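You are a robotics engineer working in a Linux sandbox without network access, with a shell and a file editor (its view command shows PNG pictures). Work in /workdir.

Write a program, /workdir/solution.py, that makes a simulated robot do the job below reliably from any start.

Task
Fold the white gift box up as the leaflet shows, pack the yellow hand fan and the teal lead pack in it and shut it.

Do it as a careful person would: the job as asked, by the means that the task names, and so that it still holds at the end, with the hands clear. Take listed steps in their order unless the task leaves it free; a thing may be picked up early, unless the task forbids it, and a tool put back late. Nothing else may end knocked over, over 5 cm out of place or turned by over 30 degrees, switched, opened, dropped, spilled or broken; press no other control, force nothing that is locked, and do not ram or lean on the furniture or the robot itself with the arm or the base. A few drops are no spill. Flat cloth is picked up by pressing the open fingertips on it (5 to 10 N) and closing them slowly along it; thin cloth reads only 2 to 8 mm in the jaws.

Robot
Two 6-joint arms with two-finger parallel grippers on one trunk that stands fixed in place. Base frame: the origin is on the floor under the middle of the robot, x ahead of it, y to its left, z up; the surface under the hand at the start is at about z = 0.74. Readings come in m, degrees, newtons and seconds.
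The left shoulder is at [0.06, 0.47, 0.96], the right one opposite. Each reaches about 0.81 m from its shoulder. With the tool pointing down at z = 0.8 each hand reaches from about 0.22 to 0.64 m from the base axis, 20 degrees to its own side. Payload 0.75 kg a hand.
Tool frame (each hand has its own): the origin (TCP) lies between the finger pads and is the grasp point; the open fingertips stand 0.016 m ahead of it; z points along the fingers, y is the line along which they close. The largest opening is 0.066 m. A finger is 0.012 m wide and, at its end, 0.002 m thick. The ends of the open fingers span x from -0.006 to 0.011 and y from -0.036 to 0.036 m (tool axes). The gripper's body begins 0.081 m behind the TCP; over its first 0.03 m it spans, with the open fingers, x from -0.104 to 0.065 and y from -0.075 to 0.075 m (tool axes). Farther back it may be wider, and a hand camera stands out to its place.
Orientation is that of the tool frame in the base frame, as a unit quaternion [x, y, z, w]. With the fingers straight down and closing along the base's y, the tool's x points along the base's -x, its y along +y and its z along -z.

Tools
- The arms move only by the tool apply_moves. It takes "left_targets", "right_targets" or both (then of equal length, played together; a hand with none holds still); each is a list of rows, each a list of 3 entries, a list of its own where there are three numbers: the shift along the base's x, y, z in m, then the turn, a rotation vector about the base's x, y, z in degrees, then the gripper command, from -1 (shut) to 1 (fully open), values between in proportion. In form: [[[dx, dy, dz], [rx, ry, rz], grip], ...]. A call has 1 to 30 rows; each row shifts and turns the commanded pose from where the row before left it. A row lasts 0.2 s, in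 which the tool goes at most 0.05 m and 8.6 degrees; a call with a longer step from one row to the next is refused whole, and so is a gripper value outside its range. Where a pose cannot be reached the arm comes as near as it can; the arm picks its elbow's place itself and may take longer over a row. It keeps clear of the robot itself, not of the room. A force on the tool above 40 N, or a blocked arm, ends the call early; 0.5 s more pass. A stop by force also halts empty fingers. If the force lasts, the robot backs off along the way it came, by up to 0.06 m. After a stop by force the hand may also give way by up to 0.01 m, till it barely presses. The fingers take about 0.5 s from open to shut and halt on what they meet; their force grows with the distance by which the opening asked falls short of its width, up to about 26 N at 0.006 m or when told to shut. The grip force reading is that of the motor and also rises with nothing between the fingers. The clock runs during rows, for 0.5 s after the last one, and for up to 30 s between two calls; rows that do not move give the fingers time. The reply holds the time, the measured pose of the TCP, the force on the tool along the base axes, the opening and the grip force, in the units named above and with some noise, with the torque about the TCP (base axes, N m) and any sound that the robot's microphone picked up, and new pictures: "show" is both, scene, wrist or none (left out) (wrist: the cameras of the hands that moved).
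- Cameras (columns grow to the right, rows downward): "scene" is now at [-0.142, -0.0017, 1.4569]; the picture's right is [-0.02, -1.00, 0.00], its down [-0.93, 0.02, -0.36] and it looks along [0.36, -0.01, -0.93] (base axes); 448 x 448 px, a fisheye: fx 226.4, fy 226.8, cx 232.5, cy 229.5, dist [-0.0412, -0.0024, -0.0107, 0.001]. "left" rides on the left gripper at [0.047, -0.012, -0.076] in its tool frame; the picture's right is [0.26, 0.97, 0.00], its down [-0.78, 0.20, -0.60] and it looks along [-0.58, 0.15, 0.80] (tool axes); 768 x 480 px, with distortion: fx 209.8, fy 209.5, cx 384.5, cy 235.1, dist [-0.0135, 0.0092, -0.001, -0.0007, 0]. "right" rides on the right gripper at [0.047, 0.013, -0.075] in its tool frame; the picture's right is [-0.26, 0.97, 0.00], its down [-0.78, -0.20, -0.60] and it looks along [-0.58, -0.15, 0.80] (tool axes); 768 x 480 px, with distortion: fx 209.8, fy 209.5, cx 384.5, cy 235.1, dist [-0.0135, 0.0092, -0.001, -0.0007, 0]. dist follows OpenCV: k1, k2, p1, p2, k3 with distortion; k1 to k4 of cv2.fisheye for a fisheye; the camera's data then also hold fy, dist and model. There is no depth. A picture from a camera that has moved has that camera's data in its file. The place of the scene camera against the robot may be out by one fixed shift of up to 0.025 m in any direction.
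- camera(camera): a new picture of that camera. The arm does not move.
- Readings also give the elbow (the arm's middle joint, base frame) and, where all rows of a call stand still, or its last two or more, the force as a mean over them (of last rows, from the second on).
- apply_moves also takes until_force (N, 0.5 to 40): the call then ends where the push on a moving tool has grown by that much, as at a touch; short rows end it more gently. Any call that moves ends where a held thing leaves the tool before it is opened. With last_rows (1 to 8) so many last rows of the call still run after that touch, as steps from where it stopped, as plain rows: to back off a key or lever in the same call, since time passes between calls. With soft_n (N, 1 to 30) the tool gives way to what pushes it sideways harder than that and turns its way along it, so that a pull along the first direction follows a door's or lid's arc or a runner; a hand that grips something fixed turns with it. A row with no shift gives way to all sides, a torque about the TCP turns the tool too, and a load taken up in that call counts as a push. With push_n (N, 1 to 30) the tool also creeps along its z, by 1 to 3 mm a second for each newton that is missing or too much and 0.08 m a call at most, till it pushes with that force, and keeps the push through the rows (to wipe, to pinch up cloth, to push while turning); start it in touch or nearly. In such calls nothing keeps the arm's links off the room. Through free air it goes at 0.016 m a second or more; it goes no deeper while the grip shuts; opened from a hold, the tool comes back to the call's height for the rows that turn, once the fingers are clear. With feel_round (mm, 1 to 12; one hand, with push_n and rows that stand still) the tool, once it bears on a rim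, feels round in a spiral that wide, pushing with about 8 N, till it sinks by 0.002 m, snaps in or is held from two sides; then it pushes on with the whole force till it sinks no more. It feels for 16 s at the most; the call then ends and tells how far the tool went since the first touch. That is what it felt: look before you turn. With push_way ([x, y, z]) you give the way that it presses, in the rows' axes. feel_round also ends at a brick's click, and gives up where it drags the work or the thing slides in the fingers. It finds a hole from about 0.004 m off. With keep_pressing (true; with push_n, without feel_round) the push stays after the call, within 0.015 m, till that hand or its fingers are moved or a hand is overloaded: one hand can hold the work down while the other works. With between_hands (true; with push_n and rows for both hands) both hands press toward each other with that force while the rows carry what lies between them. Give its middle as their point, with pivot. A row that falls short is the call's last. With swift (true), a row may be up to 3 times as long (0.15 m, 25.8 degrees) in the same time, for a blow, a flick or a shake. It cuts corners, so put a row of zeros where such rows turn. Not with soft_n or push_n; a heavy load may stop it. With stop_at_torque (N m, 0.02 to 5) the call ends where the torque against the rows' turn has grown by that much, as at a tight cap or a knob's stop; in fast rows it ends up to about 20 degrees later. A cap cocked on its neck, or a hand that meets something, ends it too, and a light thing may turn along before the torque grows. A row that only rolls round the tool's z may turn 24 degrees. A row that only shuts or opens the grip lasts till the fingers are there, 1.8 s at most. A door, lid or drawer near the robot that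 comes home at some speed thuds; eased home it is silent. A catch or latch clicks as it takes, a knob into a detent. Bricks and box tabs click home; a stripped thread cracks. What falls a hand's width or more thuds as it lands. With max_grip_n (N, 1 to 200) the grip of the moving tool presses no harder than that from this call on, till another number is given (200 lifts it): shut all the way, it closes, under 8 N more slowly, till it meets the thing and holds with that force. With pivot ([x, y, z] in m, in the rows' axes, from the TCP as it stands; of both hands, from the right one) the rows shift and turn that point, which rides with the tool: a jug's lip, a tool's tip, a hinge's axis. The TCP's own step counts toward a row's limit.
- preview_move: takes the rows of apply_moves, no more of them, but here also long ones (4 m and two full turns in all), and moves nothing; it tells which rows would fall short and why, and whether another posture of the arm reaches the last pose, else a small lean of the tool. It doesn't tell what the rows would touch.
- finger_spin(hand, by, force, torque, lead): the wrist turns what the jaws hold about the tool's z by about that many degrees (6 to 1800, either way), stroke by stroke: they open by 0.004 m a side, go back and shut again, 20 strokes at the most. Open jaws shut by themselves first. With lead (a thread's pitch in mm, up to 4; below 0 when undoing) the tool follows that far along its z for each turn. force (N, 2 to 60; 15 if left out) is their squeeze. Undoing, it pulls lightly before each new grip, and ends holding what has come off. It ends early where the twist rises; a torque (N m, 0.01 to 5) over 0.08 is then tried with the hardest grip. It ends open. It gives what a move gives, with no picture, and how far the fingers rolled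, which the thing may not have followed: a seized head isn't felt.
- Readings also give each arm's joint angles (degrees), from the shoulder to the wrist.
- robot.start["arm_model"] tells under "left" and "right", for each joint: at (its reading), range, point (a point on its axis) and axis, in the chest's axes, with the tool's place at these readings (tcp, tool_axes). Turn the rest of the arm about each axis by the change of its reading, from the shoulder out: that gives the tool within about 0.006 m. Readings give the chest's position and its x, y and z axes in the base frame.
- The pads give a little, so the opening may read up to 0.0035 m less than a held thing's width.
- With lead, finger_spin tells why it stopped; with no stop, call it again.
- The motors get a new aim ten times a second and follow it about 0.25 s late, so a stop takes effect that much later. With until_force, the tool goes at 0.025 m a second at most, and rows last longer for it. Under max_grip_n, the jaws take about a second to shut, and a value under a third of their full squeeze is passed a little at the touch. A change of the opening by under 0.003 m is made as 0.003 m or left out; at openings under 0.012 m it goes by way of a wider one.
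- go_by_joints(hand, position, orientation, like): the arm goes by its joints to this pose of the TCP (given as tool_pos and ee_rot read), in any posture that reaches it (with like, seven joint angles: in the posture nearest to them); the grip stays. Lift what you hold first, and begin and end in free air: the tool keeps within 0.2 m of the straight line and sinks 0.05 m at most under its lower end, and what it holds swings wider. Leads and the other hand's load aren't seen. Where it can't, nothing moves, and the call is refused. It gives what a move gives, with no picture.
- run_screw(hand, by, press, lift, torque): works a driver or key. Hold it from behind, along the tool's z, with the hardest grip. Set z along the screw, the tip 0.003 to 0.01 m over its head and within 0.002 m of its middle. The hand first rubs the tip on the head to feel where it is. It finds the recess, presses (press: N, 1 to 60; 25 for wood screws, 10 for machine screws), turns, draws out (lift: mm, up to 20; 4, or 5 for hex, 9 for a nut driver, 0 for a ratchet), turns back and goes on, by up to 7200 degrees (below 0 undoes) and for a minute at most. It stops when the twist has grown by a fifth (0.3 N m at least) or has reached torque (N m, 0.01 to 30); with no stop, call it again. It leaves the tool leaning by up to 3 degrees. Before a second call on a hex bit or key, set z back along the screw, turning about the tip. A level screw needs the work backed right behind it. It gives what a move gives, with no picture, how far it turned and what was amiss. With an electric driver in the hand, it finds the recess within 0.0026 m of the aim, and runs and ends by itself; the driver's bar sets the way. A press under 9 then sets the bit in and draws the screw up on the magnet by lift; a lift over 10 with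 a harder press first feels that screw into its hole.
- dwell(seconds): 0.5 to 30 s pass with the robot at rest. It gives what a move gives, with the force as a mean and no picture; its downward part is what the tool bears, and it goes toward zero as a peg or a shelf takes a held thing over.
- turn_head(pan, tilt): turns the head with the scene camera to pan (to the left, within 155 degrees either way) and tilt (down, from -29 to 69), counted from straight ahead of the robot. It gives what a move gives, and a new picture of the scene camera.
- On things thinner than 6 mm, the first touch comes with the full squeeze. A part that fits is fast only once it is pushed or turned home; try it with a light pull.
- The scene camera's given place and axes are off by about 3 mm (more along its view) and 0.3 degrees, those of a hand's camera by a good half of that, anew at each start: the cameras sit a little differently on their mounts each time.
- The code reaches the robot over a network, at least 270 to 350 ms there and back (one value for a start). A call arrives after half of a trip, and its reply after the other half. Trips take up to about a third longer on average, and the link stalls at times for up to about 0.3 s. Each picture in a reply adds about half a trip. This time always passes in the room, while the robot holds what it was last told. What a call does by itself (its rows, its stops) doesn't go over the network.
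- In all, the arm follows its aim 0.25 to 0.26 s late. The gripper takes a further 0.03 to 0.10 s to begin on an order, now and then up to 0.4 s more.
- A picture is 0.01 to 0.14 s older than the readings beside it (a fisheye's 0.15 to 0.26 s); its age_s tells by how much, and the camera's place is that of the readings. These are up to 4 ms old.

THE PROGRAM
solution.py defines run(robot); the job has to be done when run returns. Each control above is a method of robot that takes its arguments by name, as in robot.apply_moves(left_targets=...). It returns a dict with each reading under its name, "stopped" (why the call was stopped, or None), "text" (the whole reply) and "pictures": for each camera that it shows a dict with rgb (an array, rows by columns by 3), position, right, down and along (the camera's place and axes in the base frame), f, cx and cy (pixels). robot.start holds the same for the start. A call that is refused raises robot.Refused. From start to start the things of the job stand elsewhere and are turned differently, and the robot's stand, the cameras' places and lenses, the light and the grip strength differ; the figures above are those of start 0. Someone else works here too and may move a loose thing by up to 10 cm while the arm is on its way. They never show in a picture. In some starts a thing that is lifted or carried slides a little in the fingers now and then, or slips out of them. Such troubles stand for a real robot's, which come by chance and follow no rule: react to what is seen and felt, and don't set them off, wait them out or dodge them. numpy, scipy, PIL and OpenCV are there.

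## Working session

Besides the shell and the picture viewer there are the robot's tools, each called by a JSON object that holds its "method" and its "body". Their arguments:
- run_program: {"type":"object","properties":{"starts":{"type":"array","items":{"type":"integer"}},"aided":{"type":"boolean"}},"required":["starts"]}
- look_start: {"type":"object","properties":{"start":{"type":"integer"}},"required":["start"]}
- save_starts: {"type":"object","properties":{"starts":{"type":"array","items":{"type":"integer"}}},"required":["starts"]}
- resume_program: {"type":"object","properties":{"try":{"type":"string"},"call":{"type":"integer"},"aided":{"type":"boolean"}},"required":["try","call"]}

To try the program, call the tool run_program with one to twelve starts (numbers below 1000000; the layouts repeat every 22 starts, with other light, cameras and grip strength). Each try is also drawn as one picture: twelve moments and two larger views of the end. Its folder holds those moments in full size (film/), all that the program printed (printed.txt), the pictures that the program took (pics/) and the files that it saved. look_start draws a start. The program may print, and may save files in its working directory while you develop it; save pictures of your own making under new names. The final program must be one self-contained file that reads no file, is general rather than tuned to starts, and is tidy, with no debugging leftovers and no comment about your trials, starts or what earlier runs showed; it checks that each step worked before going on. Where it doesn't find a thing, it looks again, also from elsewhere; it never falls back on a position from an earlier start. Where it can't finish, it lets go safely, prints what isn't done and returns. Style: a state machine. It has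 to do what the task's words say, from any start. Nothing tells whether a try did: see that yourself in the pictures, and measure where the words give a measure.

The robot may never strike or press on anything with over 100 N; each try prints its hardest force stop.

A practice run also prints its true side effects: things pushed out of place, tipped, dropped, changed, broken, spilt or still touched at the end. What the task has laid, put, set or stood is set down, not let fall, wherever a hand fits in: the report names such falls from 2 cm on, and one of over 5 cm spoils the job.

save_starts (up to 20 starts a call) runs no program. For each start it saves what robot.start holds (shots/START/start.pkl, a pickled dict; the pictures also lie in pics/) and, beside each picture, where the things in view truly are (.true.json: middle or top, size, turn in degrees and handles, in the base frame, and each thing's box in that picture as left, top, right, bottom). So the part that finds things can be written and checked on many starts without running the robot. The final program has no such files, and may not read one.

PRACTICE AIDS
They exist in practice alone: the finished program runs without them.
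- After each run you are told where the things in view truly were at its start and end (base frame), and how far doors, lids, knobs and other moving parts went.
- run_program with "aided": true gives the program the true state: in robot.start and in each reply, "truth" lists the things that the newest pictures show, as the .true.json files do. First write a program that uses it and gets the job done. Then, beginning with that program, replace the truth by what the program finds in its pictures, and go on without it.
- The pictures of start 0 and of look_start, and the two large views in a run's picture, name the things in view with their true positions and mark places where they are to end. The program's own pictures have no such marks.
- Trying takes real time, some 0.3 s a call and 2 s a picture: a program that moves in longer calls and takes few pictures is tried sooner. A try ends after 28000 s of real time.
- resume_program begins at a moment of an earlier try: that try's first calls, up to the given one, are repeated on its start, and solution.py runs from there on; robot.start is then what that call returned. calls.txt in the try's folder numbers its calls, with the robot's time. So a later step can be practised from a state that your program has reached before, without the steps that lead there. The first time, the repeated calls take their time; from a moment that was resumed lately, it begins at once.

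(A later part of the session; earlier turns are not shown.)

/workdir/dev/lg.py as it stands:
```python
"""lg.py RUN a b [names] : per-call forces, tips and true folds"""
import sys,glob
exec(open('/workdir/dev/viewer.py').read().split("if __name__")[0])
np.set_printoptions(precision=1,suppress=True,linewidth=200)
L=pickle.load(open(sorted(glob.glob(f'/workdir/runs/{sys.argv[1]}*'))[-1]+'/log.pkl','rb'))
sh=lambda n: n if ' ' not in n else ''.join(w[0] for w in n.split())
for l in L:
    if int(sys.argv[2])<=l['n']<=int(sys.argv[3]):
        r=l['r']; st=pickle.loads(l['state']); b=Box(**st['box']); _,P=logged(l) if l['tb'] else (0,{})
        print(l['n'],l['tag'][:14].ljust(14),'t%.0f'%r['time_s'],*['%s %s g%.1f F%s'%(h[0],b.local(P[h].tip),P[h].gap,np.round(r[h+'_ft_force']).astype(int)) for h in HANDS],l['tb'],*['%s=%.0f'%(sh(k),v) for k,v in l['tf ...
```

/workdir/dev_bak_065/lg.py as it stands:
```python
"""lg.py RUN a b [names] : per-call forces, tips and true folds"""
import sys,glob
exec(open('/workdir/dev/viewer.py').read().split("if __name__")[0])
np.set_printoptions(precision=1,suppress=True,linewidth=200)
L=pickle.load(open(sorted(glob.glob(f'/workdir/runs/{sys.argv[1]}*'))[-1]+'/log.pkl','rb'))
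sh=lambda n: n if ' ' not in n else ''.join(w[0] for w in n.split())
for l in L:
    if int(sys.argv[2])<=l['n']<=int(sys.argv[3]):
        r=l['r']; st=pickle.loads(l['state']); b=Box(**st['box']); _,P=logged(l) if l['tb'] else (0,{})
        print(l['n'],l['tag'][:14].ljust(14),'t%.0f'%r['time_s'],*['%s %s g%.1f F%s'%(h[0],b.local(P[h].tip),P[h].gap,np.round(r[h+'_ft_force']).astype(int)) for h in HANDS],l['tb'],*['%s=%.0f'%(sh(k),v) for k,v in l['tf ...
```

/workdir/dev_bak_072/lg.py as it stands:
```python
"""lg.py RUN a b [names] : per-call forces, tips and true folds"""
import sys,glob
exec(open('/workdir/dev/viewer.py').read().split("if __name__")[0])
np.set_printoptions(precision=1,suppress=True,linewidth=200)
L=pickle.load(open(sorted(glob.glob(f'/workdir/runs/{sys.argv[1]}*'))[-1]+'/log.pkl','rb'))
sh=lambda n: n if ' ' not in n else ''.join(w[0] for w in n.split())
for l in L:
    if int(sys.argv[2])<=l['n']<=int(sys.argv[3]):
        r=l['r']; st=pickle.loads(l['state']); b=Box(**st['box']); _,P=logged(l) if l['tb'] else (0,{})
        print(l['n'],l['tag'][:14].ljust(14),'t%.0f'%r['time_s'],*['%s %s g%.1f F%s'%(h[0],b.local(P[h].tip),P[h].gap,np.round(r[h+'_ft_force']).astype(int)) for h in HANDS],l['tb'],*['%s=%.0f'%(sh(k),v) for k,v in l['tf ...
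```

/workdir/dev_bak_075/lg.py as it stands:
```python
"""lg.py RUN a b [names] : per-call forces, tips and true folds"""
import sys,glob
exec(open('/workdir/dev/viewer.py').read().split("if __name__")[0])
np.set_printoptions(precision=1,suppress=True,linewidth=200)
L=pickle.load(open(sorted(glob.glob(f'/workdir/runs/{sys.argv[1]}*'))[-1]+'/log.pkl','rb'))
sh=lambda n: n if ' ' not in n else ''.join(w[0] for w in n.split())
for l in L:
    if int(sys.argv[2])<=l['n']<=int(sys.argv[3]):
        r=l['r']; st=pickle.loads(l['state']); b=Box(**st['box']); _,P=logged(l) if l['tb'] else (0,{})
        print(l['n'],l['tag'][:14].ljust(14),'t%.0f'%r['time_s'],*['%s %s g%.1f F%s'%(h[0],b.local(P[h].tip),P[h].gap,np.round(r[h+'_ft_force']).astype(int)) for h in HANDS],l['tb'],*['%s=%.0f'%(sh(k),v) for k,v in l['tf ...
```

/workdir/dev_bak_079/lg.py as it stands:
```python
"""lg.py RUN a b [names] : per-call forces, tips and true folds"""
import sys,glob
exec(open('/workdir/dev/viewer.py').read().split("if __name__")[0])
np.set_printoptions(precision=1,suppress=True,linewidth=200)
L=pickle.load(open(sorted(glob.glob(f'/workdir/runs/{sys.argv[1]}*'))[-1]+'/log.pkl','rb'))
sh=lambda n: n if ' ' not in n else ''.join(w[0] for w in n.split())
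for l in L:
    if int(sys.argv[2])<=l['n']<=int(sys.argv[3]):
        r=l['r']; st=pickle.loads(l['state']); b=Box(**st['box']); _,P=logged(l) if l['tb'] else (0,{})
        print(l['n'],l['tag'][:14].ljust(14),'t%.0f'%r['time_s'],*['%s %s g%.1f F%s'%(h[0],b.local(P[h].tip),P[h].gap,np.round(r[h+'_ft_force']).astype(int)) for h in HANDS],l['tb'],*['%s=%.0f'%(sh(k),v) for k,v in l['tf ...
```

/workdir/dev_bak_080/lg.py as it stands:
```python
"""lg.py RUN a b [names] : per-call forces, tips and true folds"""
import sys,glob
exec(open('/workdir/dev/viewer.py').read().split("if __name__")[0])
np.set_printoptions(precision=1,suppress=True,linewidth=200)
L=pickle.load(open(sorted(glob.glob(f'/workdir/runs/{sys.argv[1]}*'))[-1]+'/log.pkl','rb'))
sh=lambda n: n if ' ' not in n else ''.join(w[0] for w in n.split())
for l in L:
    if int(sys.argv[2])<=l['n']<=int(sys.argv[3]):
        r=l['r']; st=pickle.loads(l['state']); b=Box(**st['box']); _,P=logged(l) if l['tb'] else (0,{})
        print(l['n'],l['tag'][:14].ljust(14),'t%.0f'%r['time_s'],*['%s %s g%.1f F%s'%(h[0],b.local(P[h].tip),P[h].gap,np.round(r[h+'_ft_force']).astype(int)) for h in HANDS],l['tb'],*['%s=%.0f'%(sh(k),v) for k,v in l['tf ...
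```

```bash
cd /workdir; for s in 69 79; do echo ---- $s; grep -A12 "@@ INJECT" runs/081_start$s/dbg.txt | cut -c1-240 | head -14; done; echo --- 74;  grep -A62 "@@ INJECT" runs/081_start74/dbg.txt | cut -c1-200 | grep -v "scoop\|crease_s"| head -52; grep -A12 "did not click" runs/081_start74/dbg.txt | cut -c1-220
```

```text
---- 69
@@ INJECT 139 ['back ears', 'turn_in_ea', -1, 'T']
>> Trouble in "turn in the back ears": injected.
#144 back_off<regroup l e[0 0 0] r e[-1  0 -2] | lbe=71 rbe=69
#145 back_off<regroup l e[-1  0 -1] r e[ 1 -2  2] | back=75 box=(345,3,1.0,0) lbe=45 lid=-85 rbe=44
  insp(509+30625 530+30722* 513+30361) 149 t325 [346.   5.   1.] err [ 0.1 -0.5  0.6] front=88/92 back=75/75 lid=-84/-85 lfe=-40/-40 lbe=44/45 lw=80/81 rfe=-39/-40 rbe=44/44 rw=85/87
>> Trouble in "turn in the back ears": a pose is out of reach.
#152 back_off<regroup l e[0 0 0] r e[0 0 0] | 
#153 back_off<regroup l e[-1  1  0] r e[-1  0 -1] | 
  insp(573+33171 572+33174 575+33172*) 157 t336 [345.   5.   1.] err [-0.4 -0.5  0.6] front=91/92 back=74/75 lid=-84/-85 lfe=-40/-40 lbe=46/45 lw=80/81 rfe=-39/-40 rbe=45/44 rw=86/87
>> Trouble in "turn in the back ears": a pose is out of reach.
#160 back_off<regroup l e[0 0 0] r e[-1 -1  1] | 
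#161 back_off<regroup l e[-1  1 -1] r e[ 0 -1  0] | 
  insp(578+33310* 578+33308 579+33310) 165 t348 [345.   5.   1.] err [-0.3 -0.5  0.6] front=91/92 back=74/75 lid=-84/-85 lfe=-40/-40 lbe=47/45 lw=80/81 rfe=-39/-40 rbe=45/44 rw=86/87
---- 79
@@ INJECT 96 ['back wall', 'crease_bac', -1, 'T']
>> Trouble in "fold the back wall": injected.
#101 back_off<regroup l e[-1  0  0] r e[-1 -3  2] | back=37 box=(287,-5,3.0,0) lid=-52 lw=62
#102 back_off<regroup l e[0 0 0] r e[0 0 0] | 
  insp(391+31467 392+31473 392+31489*) 106 t220 [288.  -6.   2.] err [ 0.9 -0.3  0.1] back=36/37 lid=-51/-51 lw=62/62 rw=89/88
== fold the back wall 106 t220
>> Trouble in "fold the back wall": a pose is out of reach.
#109 back_off<regroup l e[0 0 0] r e[0 2 0] | 
#110 back_off<regroup l e[-1  2 -1] r e[ 0  2 -3] | 
  insp(403+31678 402+31687* 403+31688) 114 t233 [288.  -6.   2.] err [ 1.  -0.2  0.1] back=36/37 lid=-51/-51 lw=62/62 rw=89/88
== fold the back wall 114 t233
>> Trouble in "fold the back wall": a pose is out of reach.
#117 back_off<regroup l e[ 0  0 -2] r e[0 0 0] | 
--- 74
@@ INJECT 160 ['squeeze', 'squeeze_fr', -1, 'T']
>> Trouble in "squeeze the front ears": injected.
#165 back_off<regroup l e[1 1 0] r e[-2  2  3] | box=(384,-5,-2.0,1) front=87 lfe=134 rfe=142
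#166 back_off<regroup l e[ 2  2 -1] r e[-3  3  1] | back=79 box=(367,-5,-2.0,27) front=73 lfe=121 rfe=135
#167 travel<back_off | box=(347,-5,-1.0,0) lfe=94 rfe=96
  insp(538+30556 538+30561 538+30564*) 171 t391 [351.  -2.  -1.] err [-0.2  0.8 -0.2] front=86/73 back=73/79 lid=-76/-90 lfe=68/94 lbe=81/80 lw=80/81 rfe=73/96 rbe=80/80 rw=93/90
#172 travel<take_wing | back=74 lid=-77
#174 take_wing<regroup r e[-1  0  0] w0.9 | rw=88
#175 carry<regroup r e[-4  1 -2] w0.9 | back=78 box=(384,-5,0.0,0)
#176 carry<regroup r e[0 0 2] w0.9 | 
#177 carry<regroup r e[ 0  0 -5] | 
  insp(279+18468* 279+18470) 181 t412 [387.  -3.   0.] err [-0.1  1.3 -0.1] front=74/73 back=76/77 lid=-77/-78 lfe=69/93 lbe=79/80 lw=82/81 rfe=74/96 rbe=79/80 rw=88/87
== squeeze the front ears 181 t412
#184 squeeze_fr l e[2 2 0] r e[ 5  4 -1] | back=76 box=(375,-12,0.0,0) front=70 lfe=137 rfe=144
#185 squeeze_fr l e[3 1 1] r e[2 3 0] | box=(362,-13,1.0,0) lfe=94 rfe=96
  insp(270+19135* 268+19135 269+19134) 189 t433 [366. -10.   1.] err [-0.3  0.6 -0.4] front=74/70 back=74/76 lid=-77/-78 lfe=88/94 lbe=78/80 lw=81/81 rfe=88/96 rbe=79/80 rw=89/87
== fold the left side 189 t433
#190 travel<hold | front=74 lid=-79
#191 hold<pin r e[ 0  0 -1] | 
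  insp(126+8668* 125+8668) 192 t443 [365. -11.   1.] err [-0.4  0.  -0.5] front=74/74 back=74/75 lid=-78/-79 lfe=88/94 lbe=79/80 lw=81/81 rfe=88/96 rbe=79/80 rw=90/87
#205 roll_side<fold_side l e[-2  1 -1] | 
#206 roll_side<fold_side l e[ 1  1 -2] | li=32 lo=45 lt=59
#207 let_go<square_bac r e[-2  0  0] | 
  look(149) 209 t490 [362. -11.   2.] err [-1.7  1.6  0.3] front=74/74 back=72/74 lid=-77/-79 lfe=88/93 lbe=79/81 lw=81/81 rfe=89/96 rbe=79/80 rw=90/87
#211 pinch_ears<square_bac r e[ 2 -2  0] w0.9 | box=(359,-14,1.0,0)
#212 square_bac<roll_side r e[ 1 -1  1] w0.9 | back=90 lbe=87 rbe=86
#213 square_bac<roll_side r e[-2 -1 -1] w0.9 | back=92
#214 roll_side<fold_side l e[ 2  2 -3] | lbe=89 li=26 lo=88 lt=52 rbe=88
#215 roll_side<fold_side l e[3 1 0] | 
#216 roll_side<fold_side l e[1 2 1] | li=33 lt=62
  !! 217 stopped in row 3 (left hand): the held thing left the tool; the commanded pose is now the measured one []
#220 roll_side<fold_side l e[1 0 1] | li=61 lo=90 lt=60
#221 roll_side<fold_side l e[1 0 3] | lbe=91 li=90 lt=55
  !! 222 stopped in row 3 (left hand): the held thing left the tool; the commanded pose is now the measured one []
#225 roll_side<fold_side l e[ 1 -1  5] | lfe=90 li=111 lt=47
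  !! 226 stopped in row 2 (left hand): the held thing left the tool; the commanded pose is now the measured one []
#229 roll_side<fold_side l e[ 2 -1  4] | li=117 lt=49
#230 seat_side<fold_side l e[ 1 -3  1] | 
#231 seat_side<fold_side l e[ 1 -1  1] w6.3 | li=124 lt=53
#232 seat_side<fold_side l e[1 0 1] w6.3 | 
#233 ease_back_<seat_side r e[-2  0 -2] w0.9 | li=122 lt=55
#234 seat_side<fold_side l e[0 0 4] w6.3 | lt=58
#235 seat_side<fold_side l e[-1 -2  1] | box=(358,-11,1.0,0) li=114 lt=53
  !! 236 stopped in row 1 (left hand): the held thing left the tool; the commanded pose is now the measured one []
#239 seat_side<fold_side l e[ 0 -1 -1] | box=(359,-9,1.0,2) li=117 ro=2
#240 seat_side<fold_side l e[-1  2 -1] w5.4 | li=123 lt=57
#241 seat_side<fold_side l e[-2  1 -2] w5.4 | box=(358,-11,2.0,2)
#242 ease_back_<seat_side r e[-1 -1  0] w0.9 | li=121
#243 seat_side<fold_side l e[-9  1  2] w5.7 | box=(355,-12,4.0,0) lt=60 rbe=90 ro=0
#244 seat_side<fold_side l e[ 0 -1  1] | li=117 lt=57
#245 seat_side<fold_side l e[-2  0 -2] | box=(359,-8,2.0,2) li=114 lt=55 rbe=88 ro=2
#246 seat_side<fold_side l e[1 3 0] w5.4 | box=(362,-9,1.0,2) li=124
>> Trouble in "fold the left side": the left side wall did not click.
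#259 back_off<regroup l e[-1 -1  0] r e[0 0 0] | back=85 box=(357,-10,3.0,0) front=81 lbe=89 li=96 lt=66 rbe=81
#260 back_off<regroup l e[-1  1  0] r e[-2  0  1] | box=(339,-4,9.0,22) li=74 lo=86 lt=50 rbe=77
#261 travel<back_off | li=69
  insp(402+24338* 387+24310 383+24310) 264 t580 [350.  -0.  10.] err [7.4 1.7 0.2] front=90/81 back=66/85 lid=-96/-79 lfe=88/89 lbe=81/88 lw=84/81 lo=84/85 lt=60/49 li=60/69 rfe=87/96 rbe=80/77 rw=85/87
>> Trouble in "fold the left side": a pose is out of reach.
#267 back_off<regroup l e[0 2 0] r e[0 0 0] | 
#268 back_off<regroup l e[-1  1 -1] r e[1 2 0] | 
  insp(398+24819 398+24826 398+24833*) 273 t593 [349.  -0.  10.] err [5.9 1.5 0.5] front=88/81 back=65/85 lid=-87/-79 lfe=88/89 lbe=83/88 lw=83/81 lo=84/85 lt=60/49 li=60/69 rfe=87/96 rbe=72/77 rw=90/87
>> Trouble in "fold the left side": a pose is out of reach.
#276 back_off<regroup l e[-1  0 -1] r e[-1  0  0] | 
#277 back_off<regroup l e[-1  1 -1] r e[ 0  1 -1] | 
  insp(407+24941* 406+24923 405+24941) 282 t606 [349.   1.  10.] err [6.1 2.4 0.5] front=87/81 back=65/85 lid=-87/-79 lfe=88/89 lbe=88/88 lw=83/81 lo=85/85 lt=60/49 li=60/69 rfe=86/96 rbe=72/77 rw=90/87
```

```bash
cd /workdir; echo --- 75; tail -22 runs/081_start75/dbg.txt | cut -c1-170; echo --- 76; grep -A52 "@@ INJECT" runs/081_start76/dbg.txt | cut -c1-170; echo --- 77; grep -A24 "@@ INJECT" runs/081_start77/dbg.txt | cut -c1-150
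```

```text
--- 75
#298 take<lay l e[-1  0 -1] w33.3 | 
  insp(93+2841* 94+2841) 299 t673 [390.   8.   4.] err [ 1.6 -3.6 -0.5] lid=-85/-84 lw=80/81 rw=98/89
#300 bear<fetch l e[-3  1 -2] w33.3 | fan=(350,308,794,114,7)
#301 bear<fetch l e[-3  2 -2] w33.3 | fan=(370,264,795,94,7)
#302 bear<lay l e[-3  1 -2] w33.3 | fan=(370,259,887,95,18)
#303 bear<lay l e[-1  0 -3] w33.3 | fan=(395,-2,887,94,18)
#304 settle<lay l e[-1 -1 -3] w33.3 | 
#305 bear<lay l e[-1  0  0] w33.3 | fan=(395,-2,805,94,18)
#306 bear<lower l e[-1  0 -1] w33.3 | fan=(395,-1,798,94,18)
#307 bear<lower l e[-1  0  2] w33.3 | fan=(396,-2,795,94,18)
#308 bear<lower l e[0 0 3] w33.3 | fan=(396,-1,791,94,15)
#309 release<lay l e[ 0 -1  7] | fan=(396,1,785,94,11)
#310 release<lay l e[-1  2  5] | 
  insp(200+12421* 201+12422) 313 t698 [388.  11.   4.] err [-0.6 -0.2 -0.6] lid=-85/-84 lw=87/81 rw=96/89
  . seen hand fan left 0.83 [399.  -12.8  92.8] err [  1.7 -16.2]
  . seen hand fan right 1.11 [390.6   2.1  97.6] err [-6.7 -1.3]
  !! 319 None ['left hand out of reach, approached as far as the arm can: row 8 (row 8: the arm would meet the other arm; short by 0.016 m and 7.0 degrees)']
>> Trouble in "pack the hand fan": go_by_joints was refused: it found no way there; nothing moved.
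>> Trouble in "pack the hand fan": go_by_joints was refused: it found no way there; nothing moved.
>> Trouble in "pack the hand fan": go_by_joints was refused: it found no way there; nothing moved.
>> The hands could not be taken clear: go_by_joints was refused: it found no way there; nothing moved.
>> Not done: pack the hand fan, fold the wings in, swing the lid over, tuck the flap in, press the lid shut.
--- 76
@@ INJECT 255 ['lead', 'bear<lay', -1, ('drop', 0.45)]
  !! 256 None ['heard: thud']
#256 bear<lay r e[ 1  2 -3] | pack=(401,-132,751,0,0)
>> Trouble in "pack the lead pack": the lead pack has slipped out of the jaws.
#259 back_off<regroup l e[-1  1  0] r e[-1  1 -2] | 
#260 back_off<regroup l e[-1  1  0] r e[ 1 -1  3] | 
  insp(390+22123* 391+22121) 264 t614 [395.   2.   1.] err [-0.2  0.2  0.8] lid=-87/-85 lw=80/78 rw=96/89
== pack the lead pack 264 t614
  . seen lead pack left 0.00 None 
  . seen lead pack scene 0.19 [306.6 621.5 180.1] err [-93.6 751.7]
  . seen lead pack left 0.03 [229.7 627.9 180.3] err [-170.6  758.1]
  . seen lead pack right 0.48 [ 404.5 -113.6  180.5] err [ 4.2 16.6]
  . seen lead pack right 0.41 [ 400.3 -127.5  180.5] err [0.  2.7]
#274 take<lay r e[0 0 0] | 
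  . seen lead pack right 0.66 [ 400.9 -127.7  180.7] err [0.6 2.5]
#276 take<lay r e[ 0 -1  0] | 
  . seen lead pack right 0.64 [ 401.  -127.9    0.4] err [0.7 2.3]
#278 take<lay r e[ 0  2 -1] w28.9 | box=(396,-5,1.0,0) pack=(402,-136,751,1,0) ri=94 rw=92
  insp(91+3118* 93+3118) 279 t646 [394.  -0.   1.] err [-1.7  3.2 -0.1] lid=-88/-86 lw=80/78 rw=96/92
#280 bear<fetch r e[-2  3 -3] w28.9 | box=(395,-7,0.0,1) pack=(400,-138,851,0,1)
#281 bear<fetch r e[-1  3 -5] w28.9 | box=(389,178,1.0,5) pack=(395,47,850,0,5)
#282 bear<lay r e[0 0 1] w28.9 | box=(391,178,0.0,13) pack=(396,48,859,0,14)
#283 bear<lay r e[ 0  2 -4] w28.9 | pack=(396,47,771,0,13)
#284 bear<lower r e[ 0  2 -4] w28.9 | pack=(396,47,763,0,13)
#285 bear<lower r e[ 0  2 -4] w28.9 | pack=(396,47,757,0,13)
#286 bear<lower r e[ 0  2 -3] w28.9 | pack=(396,47,754,0,13)
#287 bear<lay r e[-4  1 -3] w28.9 | box=(398,178,0.0,13) pack=(402,49,754,0,13)
#288 release<lay r e[-3  1 -3] | box=(398,177,0.0,0) pack=(403,45,751,0,1) rw=90
#289 release<lay r e[-1  2 -3] | box=(395,167,-1.0,0) pack=(399,35,848,-1,0)
  !! 290 None ['heard: thud']
#290 travel<confirm | box=(389,168,0.0,0) front=90 lid=-89 pack=(398,37,751,0,0)
  insp(7+-4096 150+11925*) 292 t673 [387. 169.   0.] err [-1.8 -0.6  0.3] lid=-90/-89 lw=81/77 rw=94/90
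  . seen lead pack left 0.00 None 
  . seen lead pack scene 0.69 [408.4  37.1   0.8] err [11.1 -1.7]
  . seen lead pack left 0.03 [284.5 627.8 180.6] err [-112.8  589. ]
  . seen lead pack right 0.16 [400.  48.   2.] err [2.7 9.2]
  . seen lead pack left 0.63 [396.   36.6 181. ] err [-1.3 -2.2]
#302 take<lay l e[1 0 4] | 
  . seen lead pack left 0.63 [396.8  37.  180.7] err [-0.5 -1.8]
#304 take<lay l e[-1  0  1] | 
  . seen lead pack left 0.61 [396.7  36.8 180.9] err [-0.5 -2. ]
#306 take<lay l e[ 0  1 -3] w28.9 | box=(390,166,0.0,0) pack=(398,35,751,0,0) rw=94
  insp(4+-5* 5+-3) 307 t706 [387. 182.   1.] err [-2.  13.7  1.5] lid=-90/-89 lw=81/77 rw=94/94
#308 bear<fetch l e[0 1 1] w28.9 | pack=(399,34,856,0,0)
#309 bear<fetch l e[-1 -1  0] w28.9 | box=(380,363,0.0,1) pack=(389,232,856,0,1) rw=92
#310 bear<lay l e[-1  0 -1] w28.9 | box=(380,362,0.0,12) pack=(389,232,859,0,13)
#311 bear<lay l e[-1  0 -1] w28.9 | pack=(389,233,775,0,14)
#312 bear<lower l e[-1  0 -1] w28.9 | pack=(389,233,768,0,14)
#313 bear<lower l e[ 0  1 -1] w28.9 | pack=(389,233,762,0,14)
#314 bear<lower l e[-1  0 -1] w28.9 | pack=(389,233,757,0,14)
#315 bear<lay l e[ 0  1 -1] w28.9 | box=(390,363,0.0,13) pack=(399,234,757,0,14)
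#316 release<lay l e[0 1 0] | box=(390,368,0.0,11) lid=-87 pack=(399,234,751,0,0) rw=90
#317 release<lay l e[1 1 1] | 
--- 77
@@ INJECT 280 ['hand fan', 'bear<lay', -1, ('drop', 0.4)]
#281 bear<lay l e[  0   2 -11] w55.5 | fan=(390,55,855,92,19)
>> Trouble in "pack the hand fan": the hand fan has slipped out of the jaws.
#284 back_off<regroup l e[-1  1 -6] r e[0 0 0] | fan=(389,52,813,92,31)
#285 back_off<regroup l e[-1  2  0] r e[1 1 0] | 
  insp(415+18952* 414+18951) 289 t660 [386.   5.   1.] err [-1.3 -0.4  0. ] lid=-85/-84 lw=90/89 rw=93/80
== pack the hand fan 289 t660
  . seen hand fan left 0.70 [394.8  45.4  84.2] err [ 4.1 -3.7]
  . seen hand fan left 0.58 [386.   37.2 263.1] err [ -4.7 -11.9]
  . seen hand fan left 0.53 [393.7  45.4  86.1] err [ 3.  -3.7]
  . seen hand fan left 0.59 [385.9  35.3 261.6] err [ -4.8 -13.8]
  . seen hand fan left 0.53 [392.9  45.7  87.7] err [ 2.2 -3.4]
  . seen hand fan left 0.59 [387.3  37.5 262.3] err [ -3.4 -11.6]
  . seen hand fan left 0.53 [393.5  45.9  87.3] err [ 2.8 -3.2]
  . seen hand fan left 0.58 [386.5  37.5 261.3] err [ -4.2 -11.6]
  . seen hand fan left 0.54 [390.2  46.9  90.6] err [-0.5 -2.2]
>> Trouble in "pack the hand fan": the hand fan could not be picked up.
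#316 back_off<regroup l e[0 0 2] r e[ 0  0 -1] | 
#317 back_off<regroup l e[ 2  1 -4] r e[-2  1  0] | 
  insp(417+19109 419+19109*) 321 t751 [386.   5.   1.] err [-1.3 -0.3  0. ] lid=-85/-84 lw=91/89 rw=92/80
== pack the hand fan 321 t751
  . seen hand fan left 0.65 [387.9  38.3 260.9] err [ -2.8 -10.9]
  . seen hand fan left 0.67 [391.6  47.3  90. ] err [ 0.9 -1.8]
  . seen hand fan left 0.62 [387.9  39.6 262. ] err [-2.8 -9.5]
  . seen hand fan left 0.54 [393.5  45.9  86.9] err [ 2.8 -3.2]
```

```bash
cd /workdir && ls && wc -l dev/p[1-9]*_*.py && python3 dev/lg.py 081_start75 305 325 | cut -c1-260
```

```text
__pycache__
all_left.png
all_scene.png
dev
dev_bak_065
dev_bak_072
dev_bak_075
dev_bak_079
dev_bak_080
geo.py
mk
mr
pics
runs
shots
solution.py
start0
tab.py
v.png
  125 dev/p1_arm.py
  122 dev/p2_box.py
  284 dev/p3_see.py
  114 dev/p3t_things.py
  179 dev/p4_move.py
  171 dev/p5_hands.py
  302 dev/p6_job.py
  211 dev/p7_pack.py
  150 dev/p8_lid.py
   89 dev/p9_run.py
 1747 total
305 bear<lay       t686 l [ 3.7 -4.5 41.4] g33.3 F[ 2 -4  1] r [ -85.3 -385.1  230.4] g65.7 F[ 3  1 -1] (387, 9, 4.0, 0)
306 bear<lower     t687 l [ 4.1 -3.1 33.8] g33.3 F[ 2 -3  1] r [ -85.3 -385.1  230.4] g65.7 F[4 1 0] (387, 9, 4.0, 0)
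307 bear<lower     t688 l [ 4.9 -4.5 30.7] g33.3 F[ 2 -2  4] r [ -85.3 -385.1  230.4] g65.7 F[ 4  1 -1] (387, 9, 4.0, 0)
308 bear<lower     t690 l [ 4.7 -4.2 26.2] g33.3 F[ 1 -1  4] r [ -85.3 -385.1  230.4] g65.7 F[3 2 0] (387, 9, 4.0, 0)
309 release<lay    t691 l [ 5.  -4.6 33.2] g43.6 F[ 0 -2 -4] r [ -85.3 -385.1  230.4] g65.7 F[ 2  1 -1] (387, 9, 4.0, 0)
310 release<lay    t694 l [  4.2  -3.3 131.8] g43.6 F[ 0  1 -4] r [ -85.3 -385.1  230.9] g65.7 F[2 1 0] (387, 9, 4.0, 0)
311 travel<confirm t698 l [ 21.9 198.7 197.2] g66.0 F[ 8 -5  2] r [  -4.5 -209.2  196.6] g65.7 F[-6 -5  0] (387, 9, 4.0, 0)
312 verify<confirm t698 l [ 21.9 198.7 197.2] g66.0 F[ 8 -5  2] r [  -4.5 -209.2  196.6] g65.7 F[-6 -5  0] (387, 9, 4.0, 0)
313 verify<confirm t698 l [ 23.5 195.2 197.2] g66.0 F[ 8 -5  2] r [  -2.  -212.7  196.6] g65.7 F[-6 -5  0] (387, 9, 4.0, 0)
314 travel<seen_in t703 l [  5.3 101.6 188.5] g66.0 F[-8  9 -2] r [  -0.8 -211.6  197.5] g65.7 F[-5 -2  0] (387, 9, 4.0, 0)
315 seen_insid<pac t703 l [  5.3 101.6 188.5] g66.0 F[-8  9 -2] r [  -0.8 -211.6  197.5] g65.7 F[-5 -2  0] (387, 9, 4.0, 0)
316 travel<seen_in t708 l [ 21.9 197.9 197.1] g66.0 F[ 7 -5  1] r [  -0.5 -210.6  197.3] g65.7 F[-4 -2  1] (387, 9, 4.0, 0)
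317 travel<take    t712 l [ 22.3 198.5 197.4] g66.0 F[ 6 -4  0] r [  8.9 -28.   76.4] g65.7 F[ -9 -12   1] (387, 9, 4.0, 0)
318 take<lay       t712 l [ 22.3 198.5 197.4] g66.0 F[ 6 -4  0] r [  8.9 -28.   76.4] g65.7 F[ -9 -12   1] (387, 9, 4.0, 0)
319 travel<take    t715 l [ 30.6  88.3 188.8] g66.0 F[-8  8 -2] r [ 10.3 -26.2  75.1] g65.7 F[2 0 1] (387, 9, 4.0, 0)
320 jump<recover   t716 l [ 30.7  88.2 189.3] g66.0 F[-8  7 -2] r [ 10.6 -26.5  74.1] g65.7 F[0 1 1] (387, 9, 4.0, 0)
```

```bash
cd /workdir && cat dev/p1_arm.py dev/p2_box.py
```

```text
"""Fold the white gift box, pack the hand fan and the lead pack in it, and shut it."""
import re
from collections import Counter
from collections.abc import Callable
from dataclasses import dataclass
from functools import partial

import cv2
import numpy as np
from scipy.spatial.transform import Rotation

# ---------------------------------------------------------------- geometry and kinematics
# Lengths are in mm and angles in degrees throughout; only the robot's own calls use metres.

HANDS = ('left', 'right')
SIDE = {'left': 1, 'right': -1}
OTHER = {'left': 'right', 'right': 'left'}
TABLE = 740.0
TRUNK_X, TRUNK_Z = 180.0, 830.0             # the edge of the robot's trunk, which overhangs the table
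UP = np.array([0.0, 0.0, 1.0])
TIP = np.array([2.5, 0.0, 16.0])            # middle of the shut fingertips in the tool frame
UPPER_ARM = np.array([59.55, 0.0, 300.0])
FOREARM, WRIST = 300.0, 199.8
SPIN_LIMIT = 172


def sin(a):
    return np.sin(np.radians(a))


def cos(a):
    return np.cos(np.radians(a))


def atan2(y, x):
    return np.degrees(np.arctan2(y, x))


def wrap(a):
    return (a + 180) % 360 - 180


def unit(v):
    v = np.asarray(v, float)
    return v / (np.linalg.norm(v, axis=-1, keepdims=True) + 1e-12)


def rot_x(a):
    return np.array([[1, 0, 0], [0, cos(a), -sin(a)], [0, sin(a), cos(a)]])


def rot_y(a):
    return np.array([[cos(a), 0, sin(a)], [0, 1, 0], [-sin(a), 0, cos(a)]])


def rot_z(a):
    return np.array([[cos(a), -sin(a), 0], [sin(a), cos(a), 0], [0, 0, 1]])


def to_matrix(v):
    return Rotation.from_rotvec(v, degrees=True).as_matrix()


def to_vector(R):
    return Rotation.from_matrix(R).as_rotvec(degrees=True)


def tool_axes(along, closing):
    """Tool orientation with the fingers along one direction and closing as near as can be along another."""
    z = unit(along)
    y = unit(closing - z * np.dot(closing, z))
    return np.array([np.cross(y, z), y, z]).T


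def shoulder(hand):
    return np.array([60.0, 470.0 * SIDE[hand], 960.0])


def chain(hand, q):
    """Elbow, wrist, tool orientation and the six joint axes."""
    s = SIDE[hand]
    waist = rot_z(-s * q[0])
    upper = waist @ rot_y(q[1])
    fore = upper @ rot_y(q[2])
    rolled = fore @ rot_z(-s * q[3])
    R = rolled @ rot_y(q[4]) @ rot_z(-s * q[5])
    elbow = shoulder(hand) + upper @ UPPER_ARM
    axes = [-s * UP, waist[:, 1], waist[:, 1], -s * fore[:, 2], rolled[:, 1], -s * R[:, 2]]
    return elbow, elbow + fore[:, 2] * FOREARM, R, axes


def forward(hand, q):
    _, wrist, R, _ = chain(hand, q)
    return wrist + R[:, 2] * WRIST, R


def inverse(hand, p, R, near=None):
    """Joint angles for a TCP pose, with the wrist bent as at `near` or else down; None if it is out of reach."""
    s = SIDE[hand]
    w = p - R[:, 2] * WRIST - shoulder(hand)
    upper, offset = np.linalg.norm(UPPER_ARM), atan2(UPPER_ARM[0], UPPER_ARM[2])
    c = (w @ w - upper ** 2 - FOREARM ** 2) / (2 * upper * FOREARM)
    if abs(c) > 1:
        return None
    bend, waist = np.degrees(np.arccos(c)), atan2(w[1], w[0])
    lift = atan2(np.hypot(w[0], w[1]), w[2]) - atan2(FOREARM * sin(bend), upper + FOREARM * c) - offset
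    M = (rot_z(waist) @ rot_y(lift + bend + offset)).T @ R
    pitch = np.degrees(np.arccos(np.clip(M[2, 2], -1, 1)))
    roll, spin = -s * atan2(M[1, 2], M[0, 2]), -s * atan2(M[2, 1], -M[2, 0])
    arm = [-s * waist, lift, bend + offset]
    postures = [np.array(arm + [roll, pitch, spin]), np.array(arm + [wrap(roll + 180), -pitch, wrap(spin + 180)])]
    return postures[0] if near is None else min(postures, key=lambda q: np.abs(wrap(q - near)).sum())


def motor_aim(hand, q, lean):
    """The aim under which the soft joints come to rest at q; lean (-1 to 1) is the way each one last turned."""
    elbow, wrist, R, axes = chain(hand, q)
    origins = [shoulder(hand)] * 2 + [elbow] + [wrist] * 3
    weights = (((origins[0] + elbow) / 2, 7.8, 2), ((elbow + wrist) / 2, 7.8, 3), (wrist + R[:, 2] * 80, 8.8, 6))
    load = np.array([sum(axes[j] @ np.cross(at - origins[j], -UP) * n for at, n, upto in weights if j < upto)
                     for j in range(6)]) / 1000
    friction = np.array([0.11, 0.15 + 0.14 * abs(load[1]), 0.33, 0.13, 0.23, 0.18])
    return q + friction * lean - load * [0, 0.19, 0.13, 0.6, 0.3, 0]


# ---------------------------------------------------------------- the box
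# Box frame: origin under the middle of the floor, x toward the lid, y to the left.

CARD = 1.5
HALF_W, HALF_L, HEIGHT = 53.5, 118.2, 75.0


def _panels():
    """name -> (parent, point on the hinge, way the flat panel runs from the hinge, outline)."""
    def both(half):
        return half + [(x, -y) for x, y in half[::-1]]

    ear = [(126.5, 116), (124.5, 139), (112.5, 164), (58, 164), (55.3, 160), (55.3, 116)]
    wing = [(229, 110), (204, 175.5), (175, 175.5), (158, 165), (146, 152), (136, 137), (131, 123), (129.5, 110)]
    panels = {
        'floor': (None, (0, 0), (0, 0), both([(-53.5, 118.2), (53.5, 118.2)])),
        'front': ('floor', (-53.5, 0), (-1, 0), both([(-128.5, 116), (-53.5, 116)])),
        'back': ('floor', (53.5, 0), (1, 0), both([(53.5, 116), (128.5, 116)])),
        'lid': ('back', (128.5, 0), (1, 0), both([(128.5, 110), (233, 110)])),
        'flap': ('lid', (233, 0), (1, 0), both([(233, 106.5), (281, 106.5), (296, 100), (302.5, 85)])),
    }
    for hand, s in SIDE.items():
        for name, parent, y, outline in (
                ('front ear', 'front', 116, [(-x, y) for x, y in ear]),
                ('back ear', 'back', 116, ear),
                ('wing', 'lid', 110, wing),
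                ('outer', 'floor', 118.2, [(-54, 118.2), (-54, 193.3), (54, 193.3), (54, 118.2)]),
                ('top', hand + ' outer', 193.3, [(-51.5, 193.3), (-51.5, 198), (51.5, 198), (51.5, 193.3)]),
                ('inner', hand + ' top', 198, [(-51, 198), (-48.5, 271.5), (48.5, 271.5), (51, 198)])):
            panels[hand + ' ' + name] = (parent, (0, s * y), (0, s), [(x, s * y) for x, y in outline])
    return {name: (parent, np.array([*hinge, 0.0]), np.array([*out, 0.0]), np.array(outline, float))
            for name, (parent, hinge, out, outline) in panels.items()}


PANELS = _panels()
NAMES = list(PANELS)
FOLDS = NAMES[1:]


def _edge_samples():
    """Points along the panels' edges: panel number, place, outward direction and whether it is a cut edge."""
    rows = []
    for i, (parent, hinge, out, outline) in enumerate(PANELS.values()):
        children = [p for p in PANELS.values() if p[0] == NAMES[i]]
        for a, b in zip(outline, np.roll(outline, -1, axis=0)):
            length = np.linalg.norm(b - a)
            normal = unit([b[1] - a[1], a[0] - b[0]])
            normal *= np.sign(normal @ (a - outline.mean(0)))
            if length < 10:
                continue
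            for t in np.arange(3, length - 2, 5) / length:
                at = a + t * (b - a)
                crease = any(abs((at - h[:2]) @ o[:2]) < 0.5 and o.any() for _, h, o, _ in children + [PANELS[NAMES[i]]])
                notch = at[0] < -128 and abs(at[1]) < 12
                tab = abs(at[1]) > 271 and 17 < abs(at[0]) < 39
                if not notch and not tab:
                    rows.append((i, *at, *normal, not crease))
    rows = np.array(rows)
    flat = np.zeros((len(rows), 1))
    return rows[:, 0].astype(int), np.c_[rows[:, 1:3], flat], np.c_[rows[:, 3:5], flat], rows[:, 5] > 0


EDGE_PANEL, EDGE_AT, EDGE_OUT, EDGE_CUT = _edge_samples()


def lineage(name):
    return [name] + lineage(PANELS[name][0]) if name else []


CARRIES = np.array([[fold in lineage(name) for fold in FOLDS] for name in NAMES])


class Box:
    """Where the box lies (x, y, yaw) and how far each crease is folded."""

    def __init__(self, place, folds=None):
        self.place = np.array(place, float)
        self.folds = dict(folds or dict.fromkeys(FOLDS, 0.0))

    def but(self, folds=None, place=None):
        return Box(self.place if place is None else place, {**self.folds, **(folds or {})})

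    def on_the_way(self, place, count):
        """The box at so many even stages of a slide to another place."""
        return [self.but(place=stage) for stage in np.linspace(self.place, place, count)]

    @property
    def axes(self):
        return rot_z(self.place[2])

    def point(self, x, y, z):
        return self.axes @ [x, y, z] + [self.place[0], self.place[1], TABLE]

    def local(self, p):
        return (p - self.point(0, 0, 0)) @ self.axes

    def frames(self):
        """name -> (R, t) that takes a point of the flat blank's middle plane to the room."""
        frames = {'floor': (self.axes, self.point(0, 0, CARD / 2))}
        for name in FOLDS:
            parent, hinge, out, _ = PANELS[name]
            R, t = frames[parent]
            turn = (rot_y(-out[0] * self.folds[name]) if out[0] else rot_x(out[1] * self.folds[name]))
            frames[name] = (R @ turn, t + R @ (hinge - turn @ hinge))
        return frames


def first_hit(frames, origin, through):
    """How far each ray from origin goes till it meets card, as a share of the way to its point `through`."""
    nearest = np.full(len(through), np.inf)
    for name, (R, t) in frames.items():
        start, way = (origin - t) @ R, (through - origin) @ R
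        share = -start[2] / np.where(np.abs(way[:, 2]) < 1e-9, 1e-9, way[:, 2])
        at = start[:2] + share[:, None] * way[:, :2]
        outline = PANELS[name][3]
        side = np.roll(outline, -1, axis=0) - outline
        cross = side[:, 0] * (at[:, 1:] - outline[:, 1]) - side[:, 1] * (at[:, :1] - outline[:, 0])
        inside = ((cross >= 0).all(1) | (cross <= 0).all(1)) & (share > 0)
        nearest = np.where(inside, np.minimum(nearest, share), nearest)
    return nearest
```

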